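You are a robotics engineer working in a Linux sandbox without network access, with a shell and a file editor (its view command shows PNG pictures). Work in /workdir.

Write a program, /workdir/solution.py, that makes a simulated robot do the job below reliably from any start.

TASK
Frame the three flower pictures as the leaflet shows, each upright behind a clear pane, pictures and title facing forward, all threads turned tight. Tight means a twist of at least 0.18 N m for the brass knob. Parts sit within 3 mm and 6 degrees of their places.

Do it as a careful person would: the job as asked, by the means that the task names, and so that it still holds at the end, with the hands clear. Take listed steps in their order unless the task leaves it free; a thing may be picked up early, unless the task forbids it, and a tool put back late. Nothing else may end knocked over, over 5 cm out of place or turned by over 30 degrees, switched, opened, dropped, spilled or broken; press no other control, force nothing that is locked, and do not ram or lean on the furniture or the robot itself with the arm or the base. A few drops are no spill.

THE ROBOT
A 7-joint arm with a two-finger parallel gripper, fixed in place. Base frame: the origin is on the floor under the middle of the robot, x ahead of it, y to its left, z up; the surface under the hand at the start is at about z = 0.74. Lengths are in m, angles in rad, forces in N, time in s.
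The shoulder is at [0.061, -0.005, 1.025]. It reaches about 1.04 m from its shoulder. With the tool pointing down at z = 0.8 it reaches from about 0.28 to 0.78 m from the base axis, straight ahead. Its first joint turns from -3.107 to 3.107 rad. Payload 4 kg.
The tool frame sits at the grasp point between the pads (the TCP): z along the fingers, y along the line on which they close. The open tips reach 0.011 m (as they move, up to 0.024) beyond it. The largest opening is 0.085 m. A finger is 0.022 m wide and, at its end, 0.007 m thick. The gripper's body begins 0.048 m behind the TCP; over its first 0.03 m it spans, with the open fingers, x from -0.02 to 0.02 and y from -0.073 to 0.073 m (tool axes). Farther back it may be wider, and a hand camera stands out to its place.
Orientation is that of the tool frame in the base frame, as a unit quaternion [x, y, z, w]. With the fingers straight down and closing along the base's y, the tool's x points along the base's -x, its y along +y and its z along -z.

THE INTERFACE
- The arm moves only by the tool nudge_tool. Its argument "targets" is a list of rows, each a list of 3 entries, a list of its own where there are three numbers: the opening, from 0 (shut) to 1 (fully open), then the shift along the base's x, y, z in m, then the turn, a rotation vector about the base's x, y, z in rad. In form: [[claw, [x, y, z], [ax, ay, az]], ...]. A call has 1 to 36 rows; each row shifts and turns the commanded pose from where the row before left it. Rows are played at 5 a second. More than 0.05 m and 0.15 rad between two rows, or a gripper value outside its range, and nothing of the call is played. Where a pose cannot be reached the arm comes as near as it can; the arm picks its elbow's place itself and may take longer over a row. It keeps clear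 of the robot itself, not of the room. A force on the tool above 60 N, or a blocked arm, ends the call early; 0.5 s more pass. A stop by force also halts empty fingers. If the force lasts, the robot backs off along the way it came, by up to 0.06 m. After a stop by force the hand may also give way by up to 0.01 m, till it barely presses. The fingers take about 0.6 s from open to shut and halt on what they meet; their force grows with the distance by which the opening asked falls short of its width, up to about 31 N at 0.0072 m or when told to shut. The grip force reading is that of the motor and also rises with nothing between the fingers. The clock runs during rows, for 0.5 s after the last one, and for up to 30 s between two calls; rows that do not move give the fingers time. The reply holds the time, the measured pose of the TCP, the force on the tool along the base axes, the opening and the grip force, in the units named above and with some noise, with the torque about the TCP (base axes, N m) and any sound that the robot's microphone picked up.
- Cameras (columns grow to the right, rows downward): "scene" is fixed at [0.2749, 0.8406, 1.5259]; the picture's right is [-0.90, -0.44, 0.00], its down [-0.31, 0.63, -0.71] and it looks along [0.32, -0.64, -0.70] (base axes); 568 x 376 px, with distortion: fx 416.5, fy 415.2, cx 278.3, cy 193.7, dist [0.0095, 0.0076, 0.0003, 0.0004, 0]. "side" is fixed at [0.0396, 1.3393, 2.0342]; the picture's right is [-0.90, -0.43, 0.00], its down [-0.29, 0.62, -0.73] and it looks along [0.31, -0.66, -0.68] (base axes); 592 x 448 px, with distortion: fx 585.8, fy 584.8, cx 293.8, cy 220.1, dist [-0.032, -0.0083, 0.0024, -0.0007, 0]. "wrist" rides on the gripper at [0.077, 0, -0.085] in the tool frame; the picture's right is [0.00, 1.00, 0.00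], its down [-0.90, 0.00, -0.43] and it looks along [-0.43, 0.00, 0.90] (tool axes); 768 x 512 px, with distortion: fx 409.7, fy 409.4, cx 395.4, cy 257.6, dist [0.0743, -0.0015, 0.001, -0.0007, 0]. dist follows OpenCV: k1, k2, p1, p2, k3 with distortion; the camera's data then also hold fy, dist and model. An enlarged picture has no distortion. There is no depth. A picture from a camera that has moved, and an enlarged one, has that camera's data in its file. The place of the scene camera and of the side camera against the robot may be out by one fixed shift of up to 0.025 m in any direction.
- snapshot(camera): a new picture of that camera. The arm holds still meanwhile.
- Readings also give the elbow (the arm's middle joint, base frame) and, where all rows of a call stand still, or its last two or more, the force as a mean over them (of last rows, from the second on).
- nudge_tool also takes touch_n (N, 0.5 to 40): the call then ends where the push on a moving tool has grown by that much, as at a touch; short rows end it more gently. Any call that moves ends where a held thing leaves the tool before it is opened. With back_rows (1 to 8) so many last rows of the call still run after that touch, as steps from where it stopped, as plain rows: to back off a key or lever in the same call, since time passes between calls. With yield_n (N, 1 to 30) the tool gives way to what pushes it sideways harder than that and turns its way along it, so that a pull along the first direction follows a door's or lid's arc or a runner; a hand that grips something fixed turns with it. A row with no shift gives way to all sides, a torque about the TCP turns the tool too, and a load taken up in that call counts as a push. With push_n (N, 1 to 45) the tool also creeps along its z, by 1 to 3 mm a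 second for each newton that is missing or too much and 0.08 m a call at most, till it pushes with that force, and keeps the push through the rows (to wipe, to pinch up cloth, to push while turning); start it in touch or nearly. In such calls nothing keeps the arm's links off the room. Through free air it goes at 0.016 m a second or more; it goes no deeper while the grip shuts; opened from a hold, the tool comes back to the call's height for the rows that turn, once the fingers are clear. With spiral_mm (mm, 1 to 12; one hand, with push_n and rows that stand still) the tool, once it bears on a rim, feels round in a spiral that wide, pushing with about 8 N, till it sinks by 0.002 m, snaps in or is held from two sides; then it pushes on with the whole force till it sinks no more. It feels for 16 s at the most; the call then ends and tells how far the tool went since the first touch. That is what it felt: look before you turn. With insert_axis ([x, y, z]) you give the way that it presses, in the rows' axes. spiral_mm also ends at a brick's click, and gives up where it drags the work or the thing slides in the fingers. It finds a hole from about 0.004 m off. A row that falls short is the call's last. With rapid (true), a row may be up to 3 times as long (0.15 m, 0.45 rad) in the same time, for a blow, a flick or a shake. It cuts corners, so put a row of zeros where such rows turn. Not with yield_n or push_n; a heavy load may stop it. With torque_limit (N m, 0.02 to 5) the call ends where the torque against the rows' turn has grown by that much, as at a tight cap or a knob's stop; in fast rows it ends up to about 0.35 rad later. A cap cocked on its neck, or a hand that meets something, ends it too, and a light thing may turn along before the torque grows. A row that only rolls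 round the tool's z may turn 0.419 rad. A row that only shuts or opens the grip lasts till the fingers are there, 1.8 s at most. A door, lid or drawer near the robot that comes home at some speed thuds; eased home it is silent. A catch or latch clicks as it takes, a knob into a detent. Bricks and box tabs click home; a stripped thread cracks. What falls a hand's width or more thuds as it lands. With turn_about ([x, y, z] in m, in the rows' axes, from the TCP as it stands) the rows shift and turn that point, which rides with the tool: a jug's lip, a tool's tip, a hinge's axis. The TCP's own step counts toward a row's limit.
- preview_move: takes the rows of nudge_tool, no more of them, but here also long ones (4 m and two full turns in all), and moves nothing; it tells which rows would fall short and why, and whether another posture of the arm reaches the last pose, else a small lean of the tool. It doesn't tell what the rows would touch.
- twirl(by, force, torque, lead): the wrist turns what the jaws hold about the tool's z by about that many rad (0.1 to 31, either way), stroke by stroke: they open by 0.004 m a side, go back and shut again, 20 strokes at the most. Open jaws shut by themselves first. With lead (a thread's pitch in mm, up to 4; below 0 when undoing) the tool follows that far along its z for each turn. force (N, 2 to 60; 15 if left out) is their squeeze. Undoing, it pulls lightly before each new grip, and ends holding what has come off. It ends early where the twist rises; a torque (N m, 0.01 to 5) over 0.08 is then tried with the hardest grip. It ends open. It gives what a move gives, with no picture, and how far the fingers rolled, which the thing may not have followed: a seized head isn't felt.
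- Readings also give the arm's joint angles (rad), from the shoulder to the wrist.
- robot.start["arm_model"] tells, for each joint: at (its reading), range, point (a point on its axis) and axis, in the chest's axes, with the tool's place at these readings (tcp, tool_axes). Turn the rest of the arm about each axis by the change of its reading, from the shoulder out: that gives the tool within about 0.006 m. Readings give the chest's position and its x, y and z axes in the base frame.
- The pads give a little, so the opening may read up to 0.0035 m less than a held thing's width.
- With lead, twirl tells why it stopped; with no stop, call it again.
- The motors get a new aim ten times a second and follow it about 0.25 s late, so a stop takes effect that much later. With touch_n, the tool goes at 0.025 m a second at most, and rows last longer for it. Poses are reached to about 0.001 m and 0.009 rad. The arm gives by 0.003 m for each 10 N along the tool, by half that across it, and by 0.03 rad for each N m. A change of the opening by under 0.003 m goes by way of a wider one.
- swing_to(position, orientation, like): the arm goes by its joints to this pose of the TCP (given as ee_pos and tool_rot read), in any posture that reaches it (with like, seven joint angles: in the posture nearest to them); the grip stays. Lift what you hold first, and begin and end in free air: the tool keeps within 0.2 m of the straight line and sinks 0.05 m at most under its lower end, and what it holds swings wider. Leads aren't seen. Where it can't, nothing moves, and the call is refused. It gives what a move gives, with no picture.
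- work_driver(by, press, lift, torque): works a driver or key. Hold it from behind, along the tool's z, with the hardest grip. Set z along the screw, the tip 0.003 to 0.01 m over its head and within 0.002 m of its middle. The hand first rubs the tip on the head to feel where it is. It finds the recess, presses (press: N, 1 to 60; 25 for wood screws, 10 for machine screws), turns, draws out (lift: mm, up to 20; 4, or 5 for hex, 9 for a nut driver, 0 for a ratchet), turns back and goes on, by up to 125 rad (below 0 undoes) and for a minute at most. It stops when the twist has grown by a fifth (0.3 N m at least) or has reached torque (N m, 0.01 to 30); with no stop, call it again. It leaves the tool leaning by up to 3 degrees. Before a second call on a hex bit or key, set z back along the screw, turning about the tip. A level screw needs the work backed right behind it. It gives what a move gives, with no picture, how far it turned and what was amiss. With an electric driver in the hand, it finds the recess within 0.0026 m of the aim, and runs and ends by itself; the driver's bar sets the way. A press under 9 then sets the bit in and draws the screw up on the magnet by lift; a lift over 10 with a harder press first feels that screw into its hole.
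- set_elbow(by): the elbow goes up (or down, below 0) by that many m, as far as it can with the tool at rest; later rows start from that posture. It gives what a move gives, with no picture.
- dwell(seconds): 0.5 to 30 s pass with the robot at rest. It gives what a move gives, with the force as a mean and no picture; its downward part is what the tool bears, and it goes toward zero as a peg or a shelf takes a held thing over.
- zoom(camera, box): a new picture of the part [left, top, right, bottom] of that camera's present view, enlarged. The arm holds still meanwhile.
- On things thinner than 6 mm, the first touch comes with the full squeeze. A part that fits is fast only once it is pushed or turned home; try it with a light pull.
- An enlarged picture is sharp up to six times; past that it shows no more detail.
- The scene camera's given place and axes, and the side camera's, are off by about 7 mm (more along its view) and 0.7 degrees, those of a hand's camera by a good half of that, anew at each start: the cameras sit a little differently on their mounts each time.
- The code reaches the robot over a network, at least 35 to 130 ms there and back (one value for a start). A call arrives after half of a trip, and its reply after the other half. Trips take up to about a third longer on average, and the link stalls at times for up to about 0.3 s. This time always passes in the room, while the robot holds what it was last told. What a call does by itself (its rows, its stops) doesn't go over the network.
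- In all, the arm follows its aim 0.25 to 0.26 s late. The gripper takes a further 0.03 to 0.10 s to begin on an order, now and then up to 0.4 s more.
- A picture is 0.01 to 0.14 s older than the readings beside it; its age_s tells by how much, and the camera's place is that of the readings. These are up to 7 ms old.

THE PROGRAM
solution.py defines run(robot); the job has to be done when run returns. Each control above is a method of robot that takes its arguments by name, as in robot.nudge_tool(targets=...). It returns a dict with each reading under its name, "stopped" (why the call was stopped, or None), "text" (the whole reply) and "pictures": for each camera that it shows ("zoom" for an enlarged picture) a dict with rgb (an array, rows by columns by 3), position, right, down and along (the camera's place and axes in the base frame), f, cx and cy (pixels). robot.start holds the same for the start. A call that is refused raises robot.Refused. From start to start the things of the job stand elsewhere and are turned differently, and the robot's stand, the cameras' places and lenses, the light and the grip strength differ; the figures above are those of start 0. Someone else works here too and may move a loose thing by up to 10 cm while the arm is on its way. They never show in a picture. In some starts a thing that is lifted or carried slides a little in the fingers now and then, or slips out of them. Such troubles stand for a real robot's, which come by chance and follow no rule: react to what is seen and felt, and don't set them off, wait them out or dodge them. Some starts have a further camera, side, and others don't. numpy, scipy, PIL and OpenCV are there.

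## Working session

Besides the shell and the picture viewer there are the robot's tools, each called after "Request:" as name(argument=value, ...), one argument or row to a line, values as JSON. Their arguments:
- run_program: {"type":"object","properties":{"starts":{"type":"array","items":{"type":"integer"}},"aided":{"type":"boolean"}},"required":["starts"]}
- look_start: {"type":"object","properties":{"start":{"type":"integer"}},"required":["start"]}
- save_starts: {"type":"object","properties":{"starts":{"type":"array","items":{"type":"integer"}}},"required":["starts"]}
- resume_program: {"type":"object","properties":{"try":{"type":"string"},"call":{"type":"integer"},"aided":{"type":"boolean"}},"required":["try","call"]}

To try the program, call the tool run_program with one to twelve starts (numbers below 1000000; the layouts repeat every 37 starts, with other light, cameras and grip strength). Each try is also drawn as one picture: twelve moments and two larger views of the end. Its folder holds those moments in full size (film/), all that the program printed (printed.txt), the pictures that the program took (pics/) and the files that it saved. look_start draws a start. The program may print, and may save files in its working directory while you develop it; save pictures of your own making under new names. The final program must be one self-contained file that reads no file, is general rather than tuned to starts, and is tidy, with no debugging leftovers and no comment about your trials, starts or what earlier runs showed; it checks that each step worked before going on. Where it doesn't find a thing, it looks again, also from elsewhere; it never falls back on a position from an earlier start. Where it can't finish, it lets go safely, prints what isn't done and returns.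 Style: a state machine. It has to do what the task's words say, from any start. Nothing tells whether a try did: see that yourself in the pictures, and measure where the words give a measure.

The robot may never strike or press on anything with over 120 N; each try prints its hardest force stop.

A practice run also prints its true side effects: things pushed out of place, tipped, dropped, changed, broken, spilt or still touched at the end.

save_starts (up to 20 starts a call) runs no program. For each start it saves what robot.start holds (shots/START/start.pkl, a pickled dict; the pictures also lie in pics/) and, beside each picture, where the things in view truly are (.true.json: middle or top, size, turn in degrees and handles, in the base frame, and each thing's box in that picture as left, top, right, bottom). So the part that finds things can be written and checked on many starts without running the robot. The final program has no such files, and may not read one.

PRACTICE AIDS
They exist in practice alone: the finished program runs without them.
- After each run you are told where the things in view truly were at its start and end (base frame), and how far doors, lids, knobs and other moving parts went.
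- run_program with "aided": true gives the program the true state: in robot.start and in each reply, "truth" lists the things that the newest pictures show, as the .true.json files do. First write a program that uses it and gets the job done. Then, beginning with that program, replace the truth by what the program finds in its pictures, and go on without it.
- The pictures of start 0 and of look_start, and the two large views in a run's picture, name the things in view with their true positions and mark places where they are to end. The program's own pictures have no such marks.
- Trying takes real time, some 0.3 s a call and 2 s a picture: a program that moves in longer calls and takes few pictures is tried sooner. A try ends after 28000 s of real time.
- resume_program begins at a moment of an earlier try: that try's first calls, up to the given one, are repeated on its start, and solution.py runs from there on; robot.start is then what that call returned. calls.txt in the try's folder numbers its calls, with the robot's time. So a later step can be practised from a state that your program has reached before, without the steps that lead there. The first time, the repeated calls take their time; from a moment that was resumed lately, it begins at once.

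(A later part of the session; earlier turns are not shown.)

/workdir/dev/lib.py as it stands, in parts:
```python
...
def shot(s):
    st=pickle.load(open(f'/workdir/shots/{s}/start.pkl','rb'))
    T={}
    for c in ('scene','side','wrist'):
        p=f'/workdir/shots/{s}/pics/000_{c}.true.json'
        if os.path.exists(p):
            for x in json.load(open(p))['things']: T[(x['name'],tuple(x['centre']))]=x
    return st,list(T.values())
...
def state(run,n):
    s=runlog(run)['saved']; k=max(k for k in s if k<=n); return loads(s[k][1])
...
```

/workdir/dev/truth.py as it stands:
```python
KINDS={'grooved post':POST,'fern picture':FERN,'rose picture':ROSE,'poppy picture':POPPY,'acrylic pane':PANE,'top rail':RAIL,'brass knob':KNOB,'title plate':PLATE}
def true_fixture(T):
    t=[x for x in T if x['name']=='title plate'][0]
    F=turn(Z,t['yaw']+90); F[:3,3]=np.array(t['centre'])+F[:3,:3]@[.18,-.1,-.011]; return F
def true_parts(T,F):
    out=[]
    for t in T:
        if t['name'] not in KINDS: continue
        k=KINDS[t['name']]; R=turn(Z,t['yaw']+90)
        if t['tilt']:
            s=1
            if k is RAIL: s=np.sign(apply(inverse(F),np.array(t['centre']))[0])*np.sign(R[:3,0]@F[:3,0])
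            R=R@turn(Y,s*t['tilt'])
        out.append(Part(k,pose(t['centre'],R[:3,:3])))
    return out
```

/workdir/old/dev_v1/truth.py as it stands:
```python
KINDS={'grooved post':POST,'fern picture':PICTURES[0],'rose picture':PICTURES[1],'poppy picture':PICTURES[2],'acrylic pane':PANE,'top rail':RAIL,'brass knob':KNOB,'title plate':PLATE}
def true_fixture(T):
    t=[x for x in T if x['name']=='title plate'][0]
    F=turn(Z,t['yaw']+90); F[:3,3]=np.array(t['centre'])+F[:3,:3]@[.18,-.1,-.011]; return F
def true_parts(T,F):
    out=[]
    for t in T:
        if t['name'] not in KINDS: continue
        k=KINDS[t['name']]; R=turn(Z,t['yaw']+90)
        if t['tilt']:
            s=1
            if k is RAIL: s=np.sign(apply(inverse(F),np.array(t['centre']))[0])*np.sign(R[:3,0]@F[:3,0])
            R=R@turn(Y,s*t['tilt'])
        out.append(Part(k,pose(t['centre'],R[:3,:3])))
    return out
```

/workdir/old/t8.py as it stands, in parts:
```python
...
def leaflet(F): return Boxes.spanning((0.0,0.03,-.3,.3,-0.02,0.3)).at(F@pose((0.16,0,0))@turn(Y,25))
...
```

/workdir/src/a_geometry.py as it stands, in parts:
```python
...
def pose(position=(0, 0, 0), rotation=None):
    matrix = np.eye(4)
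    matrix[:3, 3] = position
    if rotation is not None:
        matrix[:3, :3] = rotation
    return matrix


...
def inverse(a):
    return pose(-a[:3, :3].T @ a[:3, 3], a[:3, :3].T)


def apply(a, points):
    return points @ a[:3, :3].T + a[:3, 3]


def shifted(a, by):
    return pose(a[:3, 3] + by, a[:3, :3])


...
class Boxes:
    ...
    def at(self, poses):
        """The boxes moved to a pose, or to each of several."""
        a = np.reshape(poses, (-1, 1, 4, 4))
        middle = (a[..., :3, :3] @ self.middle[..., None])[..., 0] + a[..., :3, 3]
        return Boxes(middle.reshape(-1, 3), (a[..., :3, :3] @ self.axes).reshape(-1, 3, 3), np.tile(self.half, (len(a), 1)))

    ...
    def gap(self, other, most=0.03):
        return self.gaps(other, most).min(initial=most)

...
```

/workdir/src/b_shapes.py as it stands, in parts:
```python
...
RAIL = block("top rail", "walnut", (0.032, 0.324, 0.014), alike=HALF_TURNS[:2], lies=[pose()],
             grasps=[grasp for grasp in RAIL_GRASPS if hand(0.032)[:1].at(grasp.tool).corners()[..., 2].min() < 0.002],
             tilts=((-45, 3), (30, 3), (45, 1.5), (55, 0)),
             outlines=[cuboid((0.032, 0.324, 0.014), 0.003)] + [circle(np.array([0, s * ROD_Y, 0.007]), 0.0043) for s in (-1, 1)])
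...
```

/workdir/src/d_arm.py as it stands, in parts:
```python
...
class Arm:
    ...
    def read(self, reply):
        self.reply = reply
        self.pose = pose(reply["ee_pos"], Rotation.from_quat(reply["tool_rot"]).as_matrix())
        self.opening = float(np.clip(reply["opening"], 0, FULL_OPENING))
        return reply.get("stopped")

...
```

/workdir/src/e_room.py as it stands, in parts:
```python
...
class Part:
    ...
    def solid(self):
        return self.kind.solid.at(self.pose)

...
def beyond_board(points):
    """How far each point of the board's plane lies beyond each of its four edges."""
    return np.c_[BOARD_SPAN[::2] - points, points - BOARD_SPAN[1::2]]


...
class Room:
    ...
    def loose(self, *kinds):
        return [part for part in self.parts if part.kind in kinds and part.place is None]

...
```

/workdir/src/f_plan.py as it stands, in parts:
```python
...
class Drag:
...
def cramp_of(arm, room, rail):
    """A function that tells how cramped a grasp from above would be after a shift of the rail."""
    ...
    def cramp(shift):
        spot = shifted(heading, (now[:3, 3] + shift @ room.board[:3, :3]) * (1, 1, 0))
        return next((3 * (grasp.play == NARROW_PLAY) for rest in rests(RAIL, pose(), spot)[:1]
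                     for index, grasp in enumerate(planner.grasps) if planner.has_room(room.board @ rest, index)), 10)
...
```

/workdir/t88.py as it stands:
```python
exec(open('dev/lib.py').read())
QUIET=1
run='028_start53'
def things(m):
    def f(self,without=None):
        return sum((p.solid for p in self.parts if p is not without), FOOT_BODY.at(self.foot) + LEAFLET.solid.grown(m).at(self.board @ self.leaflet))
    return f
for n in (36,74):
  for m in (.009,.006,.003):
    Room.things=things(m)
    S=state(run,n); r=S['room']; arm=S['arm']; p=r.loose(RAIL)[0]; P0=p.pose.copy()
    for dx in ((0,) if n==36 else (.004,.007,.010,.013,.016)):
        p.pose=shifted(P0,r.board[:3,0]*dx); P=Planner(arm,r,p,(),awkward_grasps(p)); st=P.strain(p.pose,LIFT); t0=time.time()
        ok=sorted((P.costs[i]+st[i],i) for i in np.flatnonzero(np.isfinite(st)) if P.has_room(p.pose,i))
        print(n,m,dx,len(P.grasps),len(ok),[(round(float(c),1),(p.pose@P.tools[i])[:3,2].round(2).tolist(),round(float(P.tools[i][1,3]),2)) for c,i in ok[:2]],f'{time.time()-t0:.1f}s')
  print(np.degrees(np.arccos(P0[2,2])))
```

```bash
cd /workdir && sed -n 351,693p src/g_job.py
```

```text
    @property
    def load(self):
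        return self.transfer.part.kind.solid.at(self.held)

    def hanging_free(self, tool, least):
        """The pose, at least so far above this one, at which the held part hangs free."""
        obstacles = self.room.obstacles(self.transfer.part)
        poses = [shifted(tool, rise * Z) for rise in np.arange(least, 0.2, 0.004)]
        return next((above for above in poses if self.load.at(above).clear_of(obstacles, 0.008)), poses[0])

    def lift(self, tool):
        """Raises the held part by feel. One that does not come is let go."""
        arm, t = self.arm, self.transfer
        if arm.feel(tool, 8) and self.holding():
            arm.grip(t.grasp.opening)
            self.foot_in_doubt = True
            raise Setback(f"the {t.part.kind.name} is stuck")
        self.check_hold()

    # Setting it in.

    def carry(self):
        t, room = self.transfer, self.room
        tool, self.misses, self.aside = t.target @ inverse(self.held), [], np.zeros(3)
        self.troubles.append(tool)
        if t.place and t.place not in room.tried:
            room.tried.append(t.place)
        self.arm.travel(self.hanging_free(tool, t.entry + 0.02), room.obstacles(t.part), self.load, then=[shifted(tool, t.fall * Z)])
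        return self.align

    def align(self):
        """Sees how the part sits in the fingers now, and brings it right over its opening."""
        arm, t = self.arm, self.transfer
        self.check_hold()
        held = self.seen_in_hand()
        if held is not self.held:
            moved = arm.pose[:3, :3] @ (apply(held, t.part.kind.lower_end) - self.end) * (1, 1, 0)
            self.misses = [miss + moved for miss in self.misses]
            self.held, t.grasp = held, replace(t.grasp, tool=inverse(held), made=True)
            planner = Planner(arm, self.room, t.part, grasps=[t.grasp])
            falls = planner.endings(t.place)[2] if t.place else [t.fall] * planner.has_room(shifted(t.target, t.fall * Z), 0)
            if len(falls) == 0:
                raise Setback(f"the {t.part.kind.name} has slid too far in the fingers")
            t.fall = falls[0]
            arm.move(self.above(t.entry + 0.022), step=0.02)
        self.aside = self.next_aim()
        for stops in ((0.011, 0.005), (0.0035,), (0.0025,)):
            if arm.close_in(self.above(t.entry), Z, stops, self.end):
                return self.try_again
            note("over", *self.miss())
            if np.linalg.norm(self.offset()[:2]) < 0.0008 or not t.entry:
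                break
        return self.insert

    def next_aim(self):
        """The first aim, from the middle of the opening, at which the part has not met the rim yet."""
        kind, closing = self.transfer.part.kind, self.arm.pose[:3, 1]
        step = 0.0045 if kind is RAIL else 0.0015
        for along, across in DITHER if len(self.misses) < MOST_MISSES else ():
            aim = step * (along * np.cross(Z, closing) + across * closing) * (1, 1, 0)
            if all(np.linalg.norm(aim - miss) > 0.6 * step for miss in self.misses):
                return aim
        raise Setback(f"the {kind.name} does not go in")

    def seen_in_hand(self):
        """The held part's pose in the tool frame: the one known, unless the wrist camera clearly shows another."""
        arm, view = self.arm, self.arm.look()
        held, share = self.fit_held(view)
        if share > CLEARLY_SEEN and not self.misses and not self.differs(held):
            return self.held
        arm.move(shifted(arm.pose, self.room.foot[:3, :3] @ (-0.008, 0.008, 0.008)))
        view = arm.look().joined(view)
        held, share = self.fit_held(view)
        if share < CLEARLY_SEEN or self.misses:
            other, better = max(self.slides(view), key=lambda fit: fit[1])
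            note("held?", better, off(self.held, other, self.held @ pose(self.transfer.part.kind.lower_end)))
            if better > share + (0.1 if self.misses else 0.2):
                held, share = other, better
        return held if share > (SEEN if self.misses else 0.7) and self.differs(held) else self.held

    def slides(self, view):
        """Fits of the held part that begin far from its known pose, but for those that would hide most of its edges."""
        kind = self.transfer.part.kind
        aside = 0.006 if kind is POST else 0.003 if kind.stands else 0
        sink = 0.003 if kind is PLATE else 0.006

        def edges(held):
            where = view.tool @ held
            return view.sees(apply(where, kind.outline[:, :3]), view.hand + kind.solid.grown(-0.0004).at(where)).sum()

        for slide in itertools.product(np.unique((-aside, 0, aside)), [0], (sink, 0, -sink, -2 * sink), [0],
                                       np.linspace(-0.24, 0.24, 7), [0]):
            held, share = self.fit_held(view, slide)
            unlikely = bool(kind.stands) * 2 * max(angle(held, self.held) - 0.06, 0)    # a light sheet seldom pivots much
            yield held, share * (edges(held) > 0.6 * edges(self.held)) - unlikely

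    def fit_held(self, view, slide=None):
        """Fits the held part, which may have given way to its weight: it sinks between the pads or pivots on them."""
        kind, up = self.transfer.part.kind, unit(self.held[:3, 2] * (1, 0, 1))
        pads = pose(0.015 * Z, np.column_stack([np.cross(Y, up), Y, up]))
        start = pads @ twist(np.zeros(6) if slide is None else slide) @ inverse(pads) @ self.held
        spread = [0.003 if kind is POST else 0.0006, 0.0004, 0.003, 0.004, 0.02 if kind.stands else 0.04, 0.005]
        seen, share = self.room.fit(kind, view.tool @ start, [view], spread, [0.004, 0.003, 0.002, 0.001, 0.001],
                                    self.transfer.part, view.tool @ pads)
        note("held", len(view.layers), share, "end", off(view.tool @ self.held, seen, view.tool @ self.held @ pose(kind.lower_end)), self.arm.opening) if slide is None else 0
        return inverse(view.tool) @ seen, share

    def differs(self, held):
        """Whether a pose of the held part differs from the known one by more than the camera's view of it leaves in doubt."""
        t, change = self.transfer, inverse(self.held) @ held
        kind = t.part.kind
        doubt = 4 if kind is not RAIL and (not t.entry or kind.tilt_cost(t.grasp.tilt) > 0.7) else 1
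        shift = np.linalg.norm((apply(change, kind.lower_end) - kind.lower_end) * (1, 1, 0.5))
        return shift > doubt * (0.001 if self.misses else 0.002) or np.hypot(*change[:2, 2]) > doubt * 0.035

    @property
    def end(self):
        """The held part's lower end in the tool frame."""
        return apply(self.held, self.transfer.part.kind.lower_end)

    def above(self, height):
        """The tool's pose with the held part so far above its target."""
        return shifted(self.transfer.target, self.aside + height * Z) @ inverse(self.held)

    def offset(self):
        return apply(self.arm.pose, self.end) - apply(self.above(0), self.end)

    def lower(self, height, force, step):
        """Lowers the held part by feel to this height above its target; tells whether it met something."""
        met = self.arm.feel(self.above(height), force, step, self.end)
        note("lower", height, met, *self.miss())
        self.check_hold()
        return met

    def miss(self):
        return (self.offset() @ self.room.foot[:3, :3] * 1e3).round(1), (turn_between(self.above(0), self.arm.pose) * 1e3).round(), self.arm.reply["wrist_force"], self.arm.reply["torque"]

    def insert(self):
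        """Lowers the part; the height at which it meets something tells whether it went in."""
        t = self.transfer
        if t.part.kind is KNOB and t.place:
            met = self.lower(0.0, 3, 0.0015)
            return self.start_thread if met and (self.misses or self.offset()[2] < t.entry - 0.0017) else self.try_again
        if t.part.kind in (RAIL, PLATE) and t.place:
            return self.work_in
        if t.entry < 0.02:
            self.lower(t.fall - 0.003, 4, 0.0015)
            return self.release if self.offset()[2] < (t.entry / 2 or 0.009) + t.fall else self.try_again
        if self.lower(t.entry - 0.008, 5, 0.002):
            return self.try_again
        if self.lower(t.fall or 0.007, 10, 0.005):
            return self.release if self.offset()[2] < max(t.entry / 2, 0.016) else self.try_again
        if not t.fall:
            self.lower(-0.003, 5, 0.0015)
        return self.release

    def work_in(self):
        """Lowers the rail or the plate. Where it bears on a rod's tip or shoulder or on a rim, the hand feels round."""
        arm, height = self.arm, np.inf
        home, engaged = (0.005, 0.019) if self.transfer.part.kind is RAIL else (0.003, 0.003)
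        self.lower(-0.003, 5, 0.002)
        while home < self.offset()[2] < height - 0.002:
            height = self.offset()[2]
            arm.play([arm.row()] * 2, push_n=6, spiral_mm=3.5 if height > 0.019 else 2, insert_axis=[0, 0, -1])
            note("spiral", *self.miss(), arm.reply["stopped"])
            if self.offset()[2] < height - 0.002:
                self.aside = self.aside + self.offset() * (1, 1, 0)
            self.lower(-0.003, 5, 0.002)
        return self.release if self.offset()[2] < engaged else self.try_again

    def try_again(self):
        """Notes where the part has met the rim, and lifts it off."""
        t = self.transfer
        self.foot_in_doubt |= t.place is not None
        self.misses.append((self.aside + self.offset()) * (1, 1, 0))
        self.lift(self.above(max(t.entry + 0.02, self.offset()[2] + 0.01)))
        return self.align

    def release(self):
        arm, t = self.arm, self.transfer
        arm.grip(t.grasp.opening)
        t.part.pose, t.part.place, self.held = t.target, t.place, None
        arm.move(backed(arm.pose, STANDOFF), step=0.025)
        if not topples(t.part.kind, t.target):
            return self.verify
        self.room.tumbled.add(t.part.kind)
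        self.lose(t.part)
        return self.choose

    def verify(self):
        """Sees whether the part sits where it was put, and whether the foot has stayed."""
        room, t, view = self.room, self.transfer, self.arm.look()
        seen, share = room.fit_upright(t.part.kind, t.target, [view], t.part)
        foot, foot_share = room.fit_foot([view])
        note("put", share, off(t.target, seen), "foot", foot_share, off(room.foot, foot), room.slide_to(foot))
        self.foot_in_doubt |= t.place is not None and (room.slide_to(foot) > 0.0015 or foot_share < 0.4)
        if share < (0.65 if t.place and t.part.kind.stands else 0.5) or distance(seen, t.target) > 0.003:
            self.lose(t.part)
            raise Setback(f"the {t.part.kind.name} is not where it was put")
        self.troubles.pop()
        return self.read_front if t.part.unread else self.choose

    def read_front(self):
        """Looks at the front of a sheet that has been turned over, to tell which way up it is."""
        room, part, views = self.room, self.transfer.part, []
        part.pose = max(part.pose, part.pose @ turn(X, 180), key=lambda where: where[2, 2])
        if room.faces_away(part.pose):
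            return self.choose
        for view in self.looks_at(room.level(part.pose), ROUND_LOOKS):
            views.append(view)
            match, turned = room.front(part.kind, part.pose, [view])
            note("read", match, turned[2, :3])
            if match > READ:
                part.pose, part.unread = turned, False
                return self.choose
        self.lose(part)
        self.views = views
        return self.choose

    # Turning a knob.

    def start_thread(self):
        """Gives the knob its first turn and tries whether the thread has taken it."""
        arm, t = self.arm, self.transfer
        self.thread, before = Thread(arm, t.target, THREAD_START), arm.wrist_angle
        self.thread.turn_down()
        if self.thread.has_taken():
            t.part.pose, t.part.place, self.held = t.target, t.place, None
            return self.screw
        arm.roll(arm.wrist_angle - before)
        arm.grip(0.0)
        return self.try_again

    def screw(self):
        """One long stroke with a light grip, which cannot harm the thread."""
        self.thread.wind_back(Thread.SWEEP)
        stopped = self.thread.turn_down()
        return self.tighten if stopped or self.thread.height < -0.0004 else self.screw

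    def tighten(self):
        """One short stroke with the hardest grip. Where the pads slip early, each further stroke gains a little."""
        twists = self.thread.twists
        twists.append(self.thread.tighten())
        if twists[-1] < 0.08 and len(twists) < MOST_STROKES:
            return self.screw
        if max(twists) < FIRM and sum(twist > TIGHT for twist in twists) < 3 and len(twists) < MOST_STROKES:
            return self.tighten
        if max(twists) < TIGHT:
            self.faults.append(f"a knob took a twist of {max(twists):.2f} N m only")
        self.tight.append(self.transfer.place)
        return self.release

    def reach_for_knob(self):
        """Comes back to a knob that sits on its rod and is not tight yet."""
        arm, room, place = self.arm, self.room, self.open_places()[0]
        part, target = next(part for part in room.parts if part.place is place), room.target(place)
        indices = Planner(arm, room, part, self.troubles).endings(place)[0]
        if len(indices) == 0:
            raise Setback("there is no way to reach the knob")
        grasp = KNOB.grasps[indices[0]]
        self.transfer, arm.claw = Transfer(part, pose(), grasp, target, place, 0.0, 0.0), grasp.opening
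        tool = shifted(target, 0.003 * Z) @ grasp.tool
        self.troubles.append(tool)
        arm.travel(backed(tool, STANDOFF), room.obstacles(), then=[tool])
        seen, share = room.fit_upright(KNOB, shifted(target, 0.003 * Z), [arm.look()], part)
        height = np.clip(seen[2, 3] - target[2, 3], 0, 0.006) if share > SEEN else 0.003
        self.take(shifted(target, height * Z) @ grasp.tool)
        self.thread = Thread(arm, target, height)
        return self.screw

    # When a step has failed.

    def recover(self):
        """Puts down what is held, or gets the hand clear and looks again."""
        arm, t = self.arm, self.transfer
        if self.room is None or self.room.tint is None:
            return self.locate
        if self.held is not None and self.holding():
            return self.park
        if self.held is not None:
            t.part.pose, self.held = arm.pose @ self.held, None
            self.room.tumbled.add(t.part.kind)
            self.lose(*self.room.loose_near(t.part))
        self.foot_in_doubt |= arm.wary
        self.clear_hand()
        return self.choose

    def park(self):
        """Makes a free spot the held part's target."""
        t = self.transfer
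        self.lift(self.hanging_free(self.arm.pose, 0.01))
        planner = Planner(self.arm, self.room, t.part, self.troubles, [replace(t.grasp, tool=inverse(self.held), made=True)])
        (t.target, t.fall), t.place = planner.parking(t.part.pose @ t.alike), None
        return self.carry

    def clear_hand(self):
        """Opens the fingers if they are shut and takes the hand up out of the things."""
        arm = self.arm
        if arm.claw < arm.opening - 0.0005:
            arm.grip(min(FULL_OPENING, arm.opening + 0.016))
        if not hand(arm.opening).at(arm.pose).clear_of(self.room.obstacles(), 0.02):
            arm.play(arm.rows([backed(arm.pose, 0.05)]), touch_n=15)
        lowest = hand(arm.opening).at(arm.pose).corners()[..., 2].min() - self.room.board[2, 3]
        if lowest < 0.14:
            arm.play(arm.rows([shifted(arm.pose, (0.14 - lowest) * Z)]), touch_n=15)

    # The end.

    def inspect(self):
        """Looks at the finished frame from the front, with the hand well clear of it."""
        room, faults = self.room, list(self.faults)
        views = self.look_at(room.foot, FRAME_LOOKS)
        for part in room.parts:
            if part.kind in FRONTS:
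                match, turned = room.front(part.kind, part.pose, views)
                note("inspect", part.kind.name, match)
                good = match > 0.5 and angle(turned, part.pose) < 1
            else:
                seen, share = room.fit_upright(part.kind, part.pose, views, part)
                note("inspect", part.kind.name, share, off(part.pose, seen))
                good = part.kind is PANE or share > (0.6 if part.kind is PLATE else 0.4) and distance(seen, part.pose) < 0.003
            if not good and part.kind is PLATE:
                self.lose(part)
                raise Setback("the title plate is not in its slot")
            if not good:
                faults.append(f"the {part.kind.name} is not seen in its place")
        print("The frame is built" + (f", but {' and '.join(faults)}." if faults else "."))
        return None

    def give_up(self):
        """Sets down what is still held, lets go and tells what is left."""
        arm, room = self.arm, self.room
        if self.held is not None and self.holding():
            arm.play(arm.rows([shifted(arm.pose, (room.board[2, 3] - arm.pose[2, 3]) * Z)]), touch_n=4)
        if room:
            self.clear_hand()
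        print(f"Stopped: {self.reason}. Not done:", ", ".join(place.kind.name for place in (self.open_places() if room else PLACES)))
        return None


def run(robot):
    Job(robot).run()
```

```bash
cd /workdir && cat src/d_arm.py; cat dev/harness.py dev/run2.py; cat seg.sh ev.sh
```

```text
# ---------------------------------------------------------------------------------- the arm

FORWARD = np.diag([1.0, -1.0, -1.0])    # fingers down, the camera on the side away from the robot

JOINT_AXES = np.array([Z, Y, -Z, Y, -Z, Y, -Z])
FULL_RANGE = np.array([2.1, 2.15, 3.0, 2.53, 3.0, 2.04, 3.05])      # the upper arm keeps off what stands behind the shoulder
EASY_RANGE = np.array([1.9, 1.5, 1.4, 2.53, 2.4, 2.04, 3.0])
ALOFT_RANGE = np.array([(-1.3, 0.25, 0, 1.25, -2.4, -1.2, -2.6), (1.3, 0.25, 0, 1.25, 2.4, 1.2, 2.6)])


class Setback(Exception):
    """A step that did not work; the job looks again and tries anew."""


class NoWay(Setback):
    """A pose to which no free way was found."""


def berth(body, obstacles, *ends):
    """The gap to keep from each obstacle on a way between these poses; less where one of them is closer already."""
    gaps = body.at(ends).gaps(obstacles)
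    close = gaps < 0.008
    return np.where(close, gaps - 0.3 * np.abs(gaps) - 0.0005, 0.7 * gaps[~close].min(initial=0.028))


class Arm:
    def __init__(self, robot):
        self.robot = robot
        self.read(robot.start)
        self.claw = self.opening
        self.mount = np.zeros(6)
        self.offsets = []
        self.last_view = None
        self.hazard = None          # a function that tells how bad it would be for a load to fall from some points
        self.wary = False           # set once the arm has met something where it expected free air
        model, chest = robot.start["arm_model"], np.array(robot.start["chest position"])
        shoulder, elbow, wrist = (np.array(model["point"][i]) for i in (1, 3, 5))
        self.shoulder = chest + np.array([*model["point"][0][:2], shoulder[2]])
        self.upper_arm, self.forearm = np.linalg.norm(elbow - shoulder), np.linalg.norm(wrist - elbow)
        self.hand_length = np.linalg.norm(model["tcp"] - wrist)
        self.lengths = (0, self.upper_arm, 0, self.forearm, 0, self.hand_length, 0)

    def read(self, reply):
        self.reply = reply
        self.pose = pose(reply["ee_pos"], Rotation.from_quat(reply["tool_rot"]).as_matrix())
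        self.opening = float(np.clip(reply["opening"], 0, FULL_OPENING))
        return reply.get("stopped")

    def look(self):
        """A picture of the wrist camera, placed in the frame of the arm's own readings."""
        picture = self.robot.snapshot(camera="wrist")["pictures"]["wrist"]
        view = View(picture, self.mount, self.opening)
        self.offsets.append(self.pose[:3, 3] - view.tool[:3, 3])
        view.given = shifted(view.given, np.median(self.offsets, axis=0))
        self.last_view = view
        return view

    # The arm's joints and reach, to about a centimetre.

    @property
    def joints(self):
        return np.array(self.reply["joint angles"])

    def links(self, joints):
        """The poses of the seven links' far ends, the last being the tool's."""
        poses = [pose(self.shoulder)]
        for by, axis, length in zip(joints + (0, 0, 0, 0, 0, 0, np.pi), JOINT_AXES, self.lengths):
            poses.append(poses[-1] @ twist(np.r_[0, 0, 0, by * axis]) @ pose(length * Z))
        return np.array(poses[1:])

    def postures(self, tool):
        """The two sets of joint angles that reach a pose with the elbow on top, the less wound one first."""
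        wrist = tool[:3, 3] - self.hand_length * tool[:3, 2] - self.shoulder
        elbow = np.arccos(np.clip((wrist @ wrist - self.upper_arm ** 2 - self.forearm ** 2)
                                  / (2 * self.upper_arm * self.forearm), -1, 1))
        lean = np.arctan2(np.hypot(*wrist[:2]), wrist[2]) \
            - np.arctan2(self.forearm * np.sin(elbow), self.upper_arm + self.forearm * np.cos(elbow))
        joints = np.array([np.arctan2(wrist[1], wrist[0]), lean, 0, elbow, 0, 0, 0])
        rest = self.links(joints)[3, :3, :3].T @ tool[:3, :3]
        joints[4:] = -np.arctan2(rest[1, 2], rest[0, 2]), np.arccos(np.clip(rest[2, 2], -1, 1)), -np.arctan2(-rest[2, 1], rest[2, 0])
        flipped = np.r_[joints[:4], joints[4:] * (1, -1, 1) - np.pi * np.sign(joints[4:]) * (1, 0, 1)]
        return sorted((joints, flipped), key=lambda option: np.max(np.abs(option[4:]) / EASY_RANGE[4:]))

    def course(self, poses):
        """The joint angles at each of these poses, if the arm follows them; it takes the least motion for each step."""
        joints, course = self.joints, []
        for before, after in itertools.pairwise([self.pose, *poses]):
            step = np.r_[after[:3, 3] - before[:3, 3], turn_between(before, after)]
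            count = int(np.linalg.norm(step * (5, 5, 5, 1, 1, 1)) / 0.08) + 1
            for _ in range(count):
                links = self.links(joints)
                axes = np.einsum("nij,nj->ni", links[:, :3, :3], JOINT_AXES)
                levers = links[-1, :3, 3] - np.vstack([self.shoulder, links[:-1, :3, 3]])
                joints = joints + np.linalg.lstsq(np.c_[np.cross(axes, levers), axes].T, step / count, rcond=None)[0]
            course.append(joints)
        return np.array(course)

    def keeps_within(self, poses, limits, obstacles):
        """Whether in following these poses the joints stay within the limits and the forearm clear of the obstacles."""
        course, forearm = self.course(poses), Boxes.spanning((-0.05, 0.05, -0.05, 0.05, -self.forearm - 0.06, -0.06))
        return np.all(np.abs(course) < limits) and forearm.at([self.links(joints)[3] for joints in course]).clear_of(obstacles, 0.005)

    def strain(self, tools):
        """For an array of poses: about 0 where they are easy, more near the arm's limits, endless beyond them."""
        wrist = tools[..., :3, 3] - self.hand_length * tools[..., :3, 2] - self.shoulder
        span, radius = np.linalg.norm(wrist, axis=-1), np.linalg.norm(wrist[..., :2], axis=-1)
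        cosine = (span ** 2 + self.forearm ** 2 - self.upper_arm ** 2) / (2 * span * self.forearm)
        slope = (np.arctan2(wrist[..., 2], radius) - np.arccos(np.clip(cosine, -1, 1)))[..., None]
        outward = unit(wrist * (1, 1, 0))
        forearm = outward * np.cos(slope) + Z * np.sin(slope)
        bend = np.arccos(np.clip(np.sum(forearm * tools[..., :3, 2], -1), -1, 1))
        roll = np.arccos(np.clip(np.sum(tools[..., :3, 0] * unit(outward + Z), -1), -1, 1))
        longest = self.upper_arm + self.forearm
        margin = np.min([(span - 0.262) / 0.05, (longest - 0.012 - span) / 0.03, (radius - 0.22) / 0.05,
                         (1.92 - bend) / 0.3], axis=0)
        return np.where(margin > 0, np.clip(1 - margin, 0, 1) + 0.8 * np.clip(roll - 1.5, 0, None), np.inf)

    # Moves.

    def rows(self, poses, step=0.045, swing=0.14):
        rows, before = [], self.pose
        for after in poses:
            shift, spin = after[:3, 3] - before[:3, 3], turn_between(before, after)
            count = int(max(1, np.ceil(np.linalg.norm(shift) / step), np.ceil(np.linalg.norm(spin) / swing)))
            rows += [self.row(shift / count, spin / count)] * count
            before = after
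        return rows

    def row(self, shift=(0, 0, 0), spin=(0, 0, 0)):
        return [float(np.clip(self.claw / FULL_OPENING, 0, 1)), [float(v) for v in shift], [float(v) for v in spin]]

    def play(self, rows, **options):
        """Gives why the rows ended early, or None."""
        for first in range(0, len(rows), 36):
            stopped = self.read(self.robot.nudge_tool(targets=rows[first:first + 36], **options))
            if stopped:
                return stopped
        return None

    def can_follow(self, poses):
        picked = np.unique(np.linspace(0, len(poses) - 1, 36).round().astype(int))
        rows = self.rows([poses[i] for i in picked], step=4, swing=4)
        try:
            return "fall short" not in self.robot.preview_move(targets=rows)["text"]
        except self.robot.Refused:
            return False

    def go(self, poses, step=0.045):
        """Through free air, along straight lines, as far as the arm gets."""
        stopped = self.play(self.rows(poses, step) + [self.row()], **(dict(touch_n=15) if self.wary else {}))
        if stopped:
            self.wary |= "left the tool" not in stopped
            raise Setback(f"the arm was {stopped}")

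    def move(self, *poses, step=0.045):
        self.go(poses, step)
        self.expect(poses[-1])

    def expect(self, tool):
        if distance(self.pose, tool) > 0.008 or angle(self.pose, tool) > 0.06:
            raise Setback("the arm fell short")

    def aimed(self, tool, point):
        """The pose that puts a point of the tool frame where tool would; turns within the joints' play are left out."""
        if angle(self.pose, tool) > 0.012:
            return tool
        return shifted(self.pose, apply(tool, point) - apply(self.pose, point))

    def feel(self, tool, force, step=0.005, point=np.zeros(3)):
        """Goes slowly to a pose, and tells whether it met something on the way."""
        met = bool(self.play(self.rows([self.aimed(tool, point)], step), touch_n=force))
        if not met:
            self.expect(tool)
        return met

    def close_in(self, tool, back, stops, point=np.zeros(3)):
        """Feels towards tool from the direction back and aims anew at each stop, so that no joint has to reverse."""
        return any(self.feel(shifted(tool, stop * back), 6, point=point) for stop in stops)

    def grip(self, opening):
        self.claw = opening
        self.play([self.row()] * 2)

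    def roll(self, by, step=0.4, shift=np.zeros(3), **options):
        """Turns the tool about its own z; gives why that ended early, or None."""
        count = int(np.ceil(abs(by) / step))
        return self.play([self.row(shift / count, self.pose[:3, 2] * by / count)] * count, **options)

    @property
    def wrist_angle(self):
        return self.joints[6]

    def swing_through(self, postures, tools):
        """Goes by the joints to each of these poses, in about these postures; tells whether the arm accepted them all."""
        try:
            for joints, tool in zip(postures, tools):
                if self.read(self.robot.swing_to(position=tool[:3, 3].tolist(), like=joints.tolist(),
                                                 orientation=Rotation.from_matrix(tool[:3, :3]).as_quat().tolist())):
                    raise Setback("the arm was stopped while it swung round")
        except self.robot.Refused:
            return False
        return True

    def swing(self, goal):
        """Goes by the joints to these angles, in as few stages as the arm accepts, or as far as it does."""
        for stages in (1, 2, 4):
            postures = np.linspace(self.joints, goal, stages + 1)[1:]
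            if self.swing_through(postures, [self.links(joints)[-1] for joints in postures]):
                return

    def rise(self, obstacles=NO_BOXES, load=NO_BOXES):
        """Raises the whole arm about the shoulder, till the hand and its load can swing above everything."""
        body, height = self.body(load), 0.06 + np.linalg.norm(load.corners(), axis=2).max(initial=0)
        for lift in (0, 0.04, 0.08, 0.12):
            start = shifted(self.pose, lift * Z - self.shoulder)
            wrist = start[:3, 3] - self.hand_length * start[:3, 2]
            start = shifted(start, -max(np.linalg.norm(wrist) + 0.03 - self.upper_arm - self.forearm, 0) * unit(wrist * (1, 1, 0)))
            out = start[:3, 3]
            degrees = np.degrees(np.arcsin(min(0.9, height / np.linalg.norm(out))) - np.arcsin(unit(out)[2]))
            poses = [shifted(self.pose, s * (out + self.shoulder - self.pose[:3, 3])) for s in np.linspace(0, 1, 3 + int(50 * lift))[1:]]
            poses += [shifted(turn(unit(np.cross(out, Z)), by) @ start, self.shoulder) for by in np.arange(2, degrees + 2, 2)]
            if degrees <= 0 and not lift:
                return
            if body.at(poses).clear_of(obstacles, berth(body, obstacles, self.pose)):
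                self.go(poses[1::2])
                break
        if self.pose[2, 3] < self.shoulder[2] + height - 0.05:
            raise NoWay("the arm cannot rise")

    def body(self, load):
        return hand(max(self.claw, self.opening)) + load

    def way(self, goal, joints, obstacles, load):
        """A low free way to goal along which the joints would turn evenly to these angles: its cost, postures and poses."""
        start, body = self.joints, self.body(load)
        first, last = (np.r_[end[:3, 3] - tool[:3, 3], turn_between(tool, end)]
                       for end, tool in ((self.pose, self.links(start)[-1]), (goal, self.links(joints)[-1])))
        s = np.linspace(0, 1, 2 * int(np.max(np.abs(joints - start) * (18, 16, 8, 16, 8, 10, 8))) + 15)[1:, None]
        along = s * s * (3 - 2 * s)
        postures = start + along * (joints - start)
        tools = np.array([pose(tool[:3, 3] + error[:3], rotation_of(error[3:]) @ tool[:3, :3])
                          for tool, error in zip((self.links(p)[-1] for p in postures), first + along * (last - first))])
        outward, options = unit((tools[:, :3, 3] - self.shoulder) * (1, 1, 0)), []
        for rise, pull in itertools.product((0, 0.03, 0.06, 0.1, 0.15, 0.22), (0, 0.06, -0.06, 0.1, -0.11, 0.14, -0.17)):
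            poses = tools.copy()
            poses[:, :3, 3] += 4 * s * (1 - s) * (rise * Z - pull * outward)
            lengths = np.linalg.norm(np.diff(poses[:, :2, 3], axis=0), axis=1)
            risk = 0 if load is NO_BOXES else lengths @ self.hazard(poses[1:, :3, 3])
            options.append((rise + abs(pull) + risk, poses))
        margin = berth(body, obstacles, self.pose, goal)
        for cost, poses in sorted(options, key=lambda option: option[0]):
            if np.isfinite(self.strain(poses)).all() and body.at(poses).clear_of(obstacles, margin):
                return cost, postures[1::2], poses[1::2]
        return np.inf, [], []

    def nearest_first(self, postures):
        return sorted(postures, key=lambda joints: np.abs(joints - self.joints).sum())

    def outsets(self, goal, obstacles, load):
        """Brings the arm into one posture after the other for going on to goal, and gives the joints' limits from each.

        A load is swung low where that can be done, the empty hand high above everything.
        """
        postures = self.postures(goal)
        yield postures, EASY_RANGE
        for joints in sorted(postures, key=lambda p: self.way(goal, p, obstacles, load)[0]) if load is not NO_BOXES else ():
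            stages = [items[::-3][::-1] for items in self.way(goal, joints, obstacles, load)[1:]]
            if len(stages[0]) and np.all(np.abs(joints) < FULL_RANGE):
                done = self.swing_through(*stages)
                note("low swing", done, len(stages[0]), joints, self.joints)
                yield self.nearest_first(postures), FULL_RANGE
        for joints in (*postures, np.zeros(7)):
            self.rise(obstacles, load)
            self.swing(np.clip(joints, *ALOFT_RANGE))
            note("aloft") if load is not NO_BOXES else 0
            yield self.nearest_first(postures), FULL_RANGE

    def travel(self, goal, obstacles, load=NO_BOXES, then=()):
        """Goes to goal round the obstacles, in a posture from which the poses in then can be followed."""
        for postures, limits in self.outsets(goal, obstacles, load):
            ways = (self.way(goal, joints, obstacles, load) for joints in postures)
            if load is not NO_BOXES:
                ways = sorted([self.way(goal, self.course([goal])[0], obstacles, load), *ways], key=lambda way: way[0])
            for _, _, way in ways:
                if len(way) and self.keeps_within([*way, *then], limits, obstacles) and self.can_follow([*way, *then]):
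                    return self.move(*way)
        raise NoWay("there is no way for the arm")


# ---- dev harness (not part of the final program)
import pickle, io, time, traceback
np.set_printoptions(precision=3, suppress=True, linewidth=220)
def off(a, b, frame=None):
    f = a if frame is None else frame
    c = inverse(f) @ b @ inverse(a) @ f
    if frame is not None and distance(frame, a) > 0.13: c[:3, 3] = (b[:3, 3] - a[:3, 3]) @ f[:3, :3]
    return "[" + " ".join(f"{v:.1f}" for v in c[:3, 3] * 1e3) + " | " + " ".join(f"{v:.0f}" for v in turn_between(pose(), c) * 1e3) + "]"
SPY = None; QUIET = 0
def note(*a):
    print(f"#{SPY.n} t{SPY.t:.0f}" if SPY else "", *[f"{v:.3f}" if isinstance(v, float) else str(v).replace("\n", " | ") for v in a], file=SPY.file if SPY else None, flush=True) if not QUIET else 0
class Spy:
    def __init__(s, robot, n=0):
        s.r, s.n, s.t, s.log, s.Refused, s.start, s.truth = robot, n, 0, [], robot.Refused, robot.start, robot.start.get('truth')
        s.file = open('notes.txt', 'w')
    def __getattr__(s, name):
        def call(**kw):
            s.n += 1
            try: r = getattr(s.r, name)(**kw)
            except s.Refused as e:
                note('REFUSED', name, str(e)[:150]); s.n -= 1; raise
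            s.t = r.get('time', s.t)
            if r.get('pictures') and r.get('truth'): s.truth = r['truth']
            s.log.append((s.n, name, kw, {k: v for k, v in r.items() if k != 'pictures'}))
            if name == 'preview_move' and 'fall short' in r['text']: note('PREVIEW', r['text'][:200])
            for l in r['text'].split('\n'):
                if any(w in l for w in ('sound', 'heard', 'crack', 'click', 'thud', 'microphone')): note('SOUND', l)
            if name == 'set_elbow': note('ELBOW', r['elbow'], r['joint angles'], r['ee_pos'], r['text'][:100])
            return r
        return call
NAMED = {'POST': POST, 'PANE': PANE, 'PLATE': PLATE, 'RAIL': RAIL, 'KNOB': KNOB, **{f'PIC{i}': p for i, p in enumerate((FERN, ROSE, POPPY))}, **{f'PL{i}': p for i, p in enumerate(PLACES)}}
def dumps(x):
    f = io.BytesIO(); p = pickle.Pickler(f)
    def pid(o):
        if isinstance(o, Spy): return 'robot'
        if isinstance(o, type) and o.__name__ in globals() and globals()[o.__name__] is o and o.__module__ == Job.__module__: return 'class ' + o.__name__
        return next((k for k, v in NAMED.items() if v is o), None)
    p.persistent_id = pid; p.dump(x); return f.getvalue()
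def loads(b, robot=None):
    u = pickle.Unpickler(io.BytesIO(b))
    u.persistent_load = lambda k: robot if k == 'robot' else globals()[k[6:]] if k.startswith('class ') else NAMED[k]
    return u.load()
LOUD=0
def true_report(job):
    T=SPY.start.get('truth')
    if not T: return
    F=true_fixture(T); r=job.room; note('board err',off(F,r.board)); tp=true_parts(T,F)
    for p in r.parts:
        q=min((q for q in tp if q.kind is p.kind),key=lambda q:distance(q.pose,p.pose),default=None)
        if q is None or distance(q.pose,p.pose)>.002: note('   ERR',p.kind.name,q and ((p.pose[:3,3]-q.pose[:3,3])@F[:3,:3]*1e3).round(1))
def run(robot):
    global SPY
    SPY = Spy(robot); job = Job(SPY); saved = {}; state = job.locate; first = True; t0=time.time()
    if globals().get('ONLY'): keep=[PLACES[i] for i in ONLY]
    try:
        while state:
            name = state.__name__
            if SPY.t > globals().get('LIMIT', 1700): note('TIME LIMIT'); break
            if name == 'choose' and first:
                first = False; true_report(job)
                if globals().get('SURVEY_ONLY'): break
                if globals().get('ONLY'):
                    Room.missing=(lambda all_: lambda s: Counter(p.kind for p in all_) - globals().get('SKIPPED', Counter()) - Counter(p.kind for p in s.parts))(list(PLACES)); PLACES[:] = keep
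                    if 10 not in ONLY or 11 not in ONLY: globals()['early_move']=lambda *a: None
            views, job.views, lv, job.arm.last_view = job.views, [], job.arm.last_view, None
            saved[SPY.n] = (name, dumps(job.__dict__)); job.views, job.arm.last_view = views, lv
            if name not in ('screw','grasp','insert','align','release','verify','approach'): note('==', name, f'real {time.time()-t0:.0f} cpu {time.process_time():.0f} mem {__import__("resource").getrusage(0).ru_maxrss>>10}')
            try: state = state()
            except (Setback, robot.Refused) as e:
                note('SETBACK in', name, e)
                if job.held is not None or name in ('grasp',): SPY.snapshot(camera='scene')
                state = job.after(e)
    except Exception:
        print(traceback.format_exc())
    job.views = []; job.arm.last_view = None
    saved[SPY.n] = ('end', dumps(job.__dict__))
    pickle.dump(dict(saved=saved, log=SPY.log), open('dev.pkl', 'wb'))
#!/bin/bash
awk -v a=$2 -v b=$3 '{n=substr($1,2)+0; if(n>=a&&n<=b) print}' runs/$1/notes.txt | sed -E 's/ +/ /g; s/real .*//; s/ t[0-9]+ / /; s/np\.float64//g; s/array//g; s/\[ /[/g' | grep -v "== choose\|== carry\|== recover\|fronts \[\]\|== search\|at grasp False\|back \[" | cut -c1-${4:-135}
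#!/bin/bash
# events of a run, compact
grep -E "INJECTED|SETBACK|SKIP| plan |fallen |TIME|low swing|aloft|dragged|touch|REFUSED" runs/$1/notes.txt | sed -E 's/np\.(float64|True_|False_)//g; s/array//g; s/; the commanded pose.*//; s/ picture//; s/ +/ /g' | awk -v a=${2:-0} -v b=${3:-99999} '{n=substr($1,2)+0; if(n>=a&&n<=b) print}' | grep -v "plan post" | cut -c1-${4:-150}
```

```bash
cd /workdir && cat > t92.py <<'E'
exec(open('dev/lib.py').read())
QUIET=1
S=state('028_start53',74); r=S['room']; arm=S['arm']; r.drags=[]; part=r.loose(RAIL)[0]
print(apply(inverse(r.board),part.pose[:3,3]), (inverse(r.board)@part.pose)[:3,:3], r.leaflet[:3,3])
things,obstacles=r.things(part),r.obstacles(part); cramp=cramp_of(arm,r,part)
print('gap',part.solid.gap(things),part.solid.gap(obstacles))
for L in (-.045,.004,.007,.01,.013,.016,.02,.03):
    shift=r.board[:3,0]*L
    way = part.kind.solid.at([shifted(part.pose, s * (shift) + 0.002 * Z) for s in np.linspace(0.2, 1, 9)])
    spot = apply(inverse(r.board), part.pose[:3, 3] + shift)[:2]
    print(L, way.gap(things), way.gap(obstacles), beyond_board(spot[None]), cramp(shift))
E
python t92.py
```

```text
[ 0.126  0.028 -0.005] [[ 1.  0. -0.]
 [-0.  1.  0.]
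 [-0.  0.  1.]] [ 0.177  0.068 -0.005]
gap 0.010701149401557503 -4.163336342344337e-16
-0.045 0.01965381315858275 -0.010000000004927394 [[-0.311 -0.438 -0.029 -0.382]] 0
0.004 0.006722152577526064 0.0011770155939308802 [[-0.36  -0.438  0.02  -0.382]] 10
0.007 0.003737923212666777 0.0017770155939308974 [[-0.363 -0.438  0.023 -0.382]] 10
0.01 0.0007536938478074906 -0.0006118214641032127 [[-0.366 -0.438  0.026 -0.382]] 10
0.013 -0.0022305355170516294 -0.003368836895289301 [[-0.369 -0.438  0.029 -0.382]] 3
0.016 -0.0049554329258285346 -0.0059554329258285355 [[-0.372 -0.438  0.032 -0.382]] 10
0.02 -0.008404227633214079 -0.00940422763321408 [[-0.376 -0.438  0.036 -0.382]] 10
0.03 -0.017026214401678064 -0.018026214401678065 [[-0.386 -0.438  0.046 -0.382]] 10
```

```bash
cd /workdir; python - <<'E'
exec(open('dev/lib.py').read())
for s in (16,15):
    st,T=shot(s)
    for t in T:
        if any(w in t['name'] for w in ('leaf','rail','table','instr')): print(s,t['name'],t['centre'],t.get('size'),t.get('turn'), [k for k in t])
E
```

```text
16 top rail [0.685, 0.301, 0.755] [0.324, 0.032, 0.014] None ['name', 'centre', 'size', 'yaw', 'tilt', 'foot_top_z', 'box']
15 top rail [0.428, 0.27, 0.757] [0.324, 0.032, 0.014] None ['name', 'centre', 'size', 'yaw', 'tilt', 'foot_top_z', 'box']
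```

Request:
look_start(
  start=53,
)

```text
time: 0.0
ee_pos: [0.2932, 0.2996, 1.0969]
tool_rot: [0.0, 1.0, 0.0, 0.0]
wrist_force: [-0.4, 0.4, -0.1]
torque: [0.01, -0.01, 0.0]
opening: 0.0854
grasp_force: 0.0
joint angles: [0.867, 0.162, -0.045, 1.517, 0.007, 1.463, 2.229]
elbow: [0.1075, 0.0469, 1.4398]
chest position: [-0.0002, 0.0001, 1.0249]
chest axes: [[1.0, 0.0004, 0.0], [-0.0004, 1.0, 0.0], [0.0, 0.0, 1.0]]
pictures: runs/029_start53/pics/000_scene.png, runs/029_start53/pics/000_wrist.png, runs/029_start53/pics/000_side.png
```

```bash
cd /workdir && python - <<'E'
import cv2,numpy as np
a=[cv2.imread(f'runs/029_start53/pics/000_{c}.png') for c in ('scene','side')]
print([x.shape for x in a])
a=[cv2.resize(x,(900,int(900*x.shape[0]/x.shape[1]))) for x in a]
cv2.imwrite('pics/m.png',np.vstack(a))
E
```

```text
[(376, 568, 3), (448, 592, 3)]
```

View /workdir/pics/m.png

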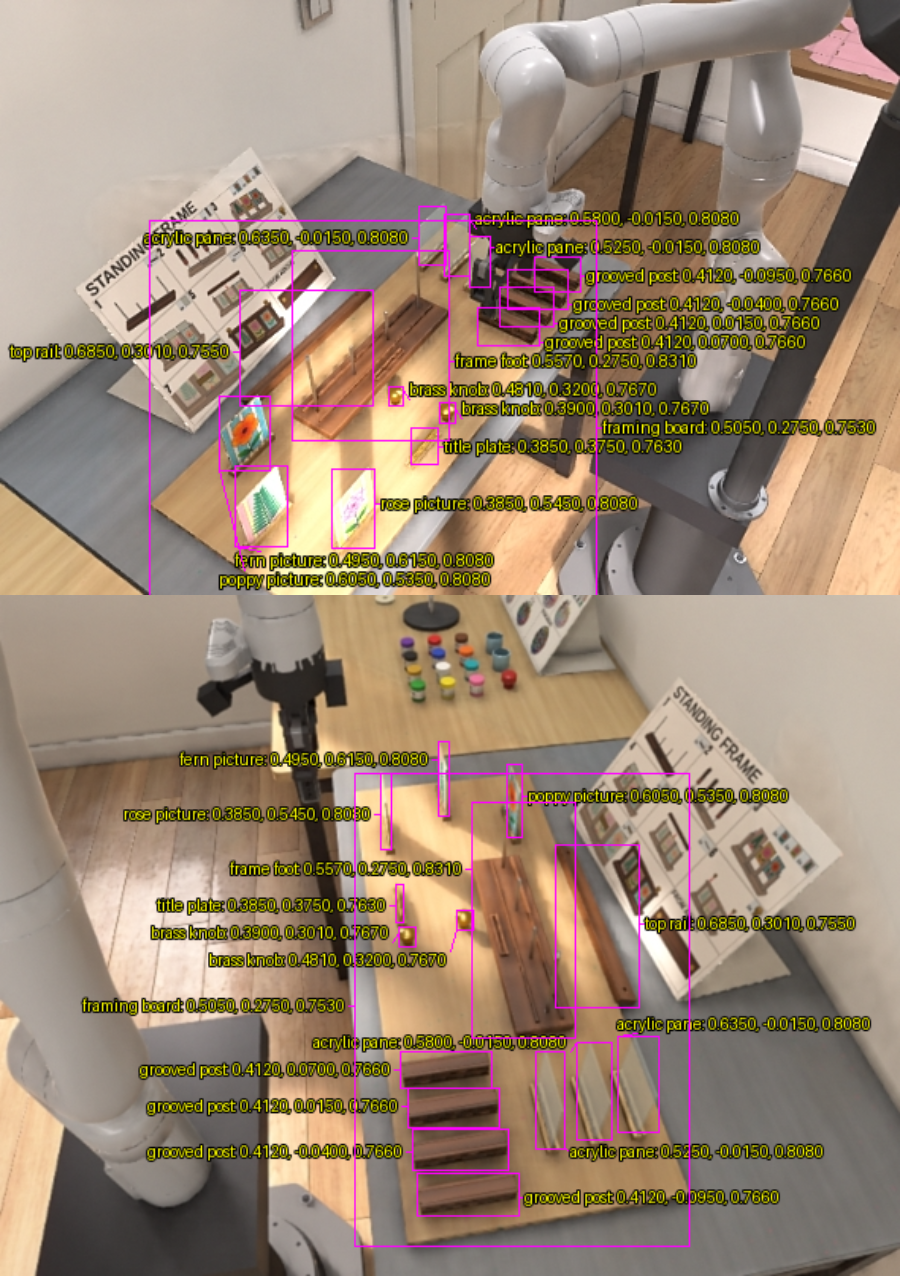

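```bash
cd /workdir && sed -i 's/for n in (36,74)/for n in (36,)/; s/(.009,.006,.003)/(.009,.005,.003,0)/' t88.py && python t88.py; cat > t92.py <<'E'
exec(open('dev/lib.py').read())
QUIET=1
S=state('028_start53',36); r=S['room']; arm=S['arm']; r.drags=[]; part=r.loose(RAIL)[0]
print(apply(inverse(r.board),part.pose[:3,3]), (inverse(r.board)@part.pose)[:3,:3], r.leaflet)
things,obstacles=r.things(part),r.obstacles(part); cramp=cramp_of(arm,r,part)
print('gap',part.solid.gap(things),part.solid.gap(obstacles))
for L in (-.045,.004,.007,.01,.013,.016,.02,.03):
    shift=r.board[:3,0]*L
    way = part.kind.solid.at([shifted(part.pose, s * (shift) + 0.002 * Z) for s in np.linspace(0.2, 1, 9)])
    spot = apply(inverse(r.board), part.pose[:3, 3] + shift)[:2]
    print(L, way.gap(things), way.gap(obstacles), beyond_board(spot[None]), cramp(shift))
E
python t92.py; ls runs | grep -E "start(16|15|53|52)$"; for r in $(ls runs | grep -E "start(16|15)$"); do echo $r; grep -E "plan (DRAG|top)" runs/$r/notes.txt 2>/dev/null| cut -c1-150 | head -5; done
```

```text
36 0.009 0 6760 22 [(6.4, [-0.18, 0.51, -0.84], -0.04), (6.7, [-0.18, 0.51, -0.84], -0.01)] 0.1s
36 0.005 0 6760 39 [(5.9, [-0.18, 0.51, -0.84], -0.01), (6.1, [-0.17, 0.65, -0.74], -0.05)] 0.1s
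36 0.003 0 6760 49 [(5.5, [-0.17, 0.65, -0.74], -0.02), (5.9, [-0.18, 0.51, -0.84], -0.01)] 0.1s
36 0 0 6760 63 [(5.5, [-0.17, 0.65, -0.74], -0.02), (5.5, [-0.14, 0.77, -0.62], -0.02)] 0.2s
28.797112120288432
[0.121 0.026 0.002] [[ 0.876 -0.014  0.482]
 [ 0.017  1.    -0.002]
 [-0.482  0.01   0.876]] [[ 0.496 -0.102 -0.862  0.177]
 [ 0.052  0.995 -0.088  0.068]
 [ 0.867 -0.001  0.499 -0.005]
 [ 0.     0.     0.     1.   ]]
gap 0.021029339161861706 -0.0010815009975958384
-0.045 0.022300269763228353 -0.011081501002522795 [[-0.306 -0.436 -0.034 -0.384]] 0
0.004 0.018496969433010012 0.0009184989974771601 [[-0.355 -0.436  0.015 -0.384]] 10
0.007 0.015878277632701797 0.0009184989974771601 [[-0.358 -0.436  0.018 -0.384]] 10
0.01 0.013259585832393526 0.0009184989974771879 [[-0.361 -0.436  0.021 -0.384]] 10
0.013 0.010640894032085367 0.0009184989974772156 [[-0.364 -0.436  0.024 -0.384]] 10
0.016 0.00802220223177711 0.0009184989974771601 [[-0.367 -0.436  0.027 -0.384]] 10
0.02 0.0045306131646995 0.0009184989974771601 [[-0.371 -0.436  0.031 -0.384]] 3
0.03 -0.0041150320467689475 -0.005115032046768948 [[-0.381 -0.436  0.041 -0.384]] 10
006_start16
013_start15
014_start16
015_start16
016_start16
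020_start15
021_start15
022_start16
023_start16
024_start16
028_start53
029_start53
006_start16
013_start15
014_start16
015_start16
016_start16
020_start15
021_start15
022_start16
023_start16
024_start16
#36 t112 plan DRAG top rail [0.12  0.026 0.002] [-0.03  0.   -0.  ] [ 0.342  0.    -0.94 ]
#50 t147 plan DRAG top rail [0.12  0.027 0.003] [-0.03  0.   -0.  ] [ 0.342  0.    -0.94 ]
#64 t183 plan top rail [0.124 0.027 0.001] to [-0.128  0.011  0.007] tilt inf cost 10.747 fall 0.000 0.006
#401 t850 plan top rail [-0.128  0.011  0.007] to [0.    0.    0.141] tilt 55 cost 0.400 fall 0.000 0.016
```

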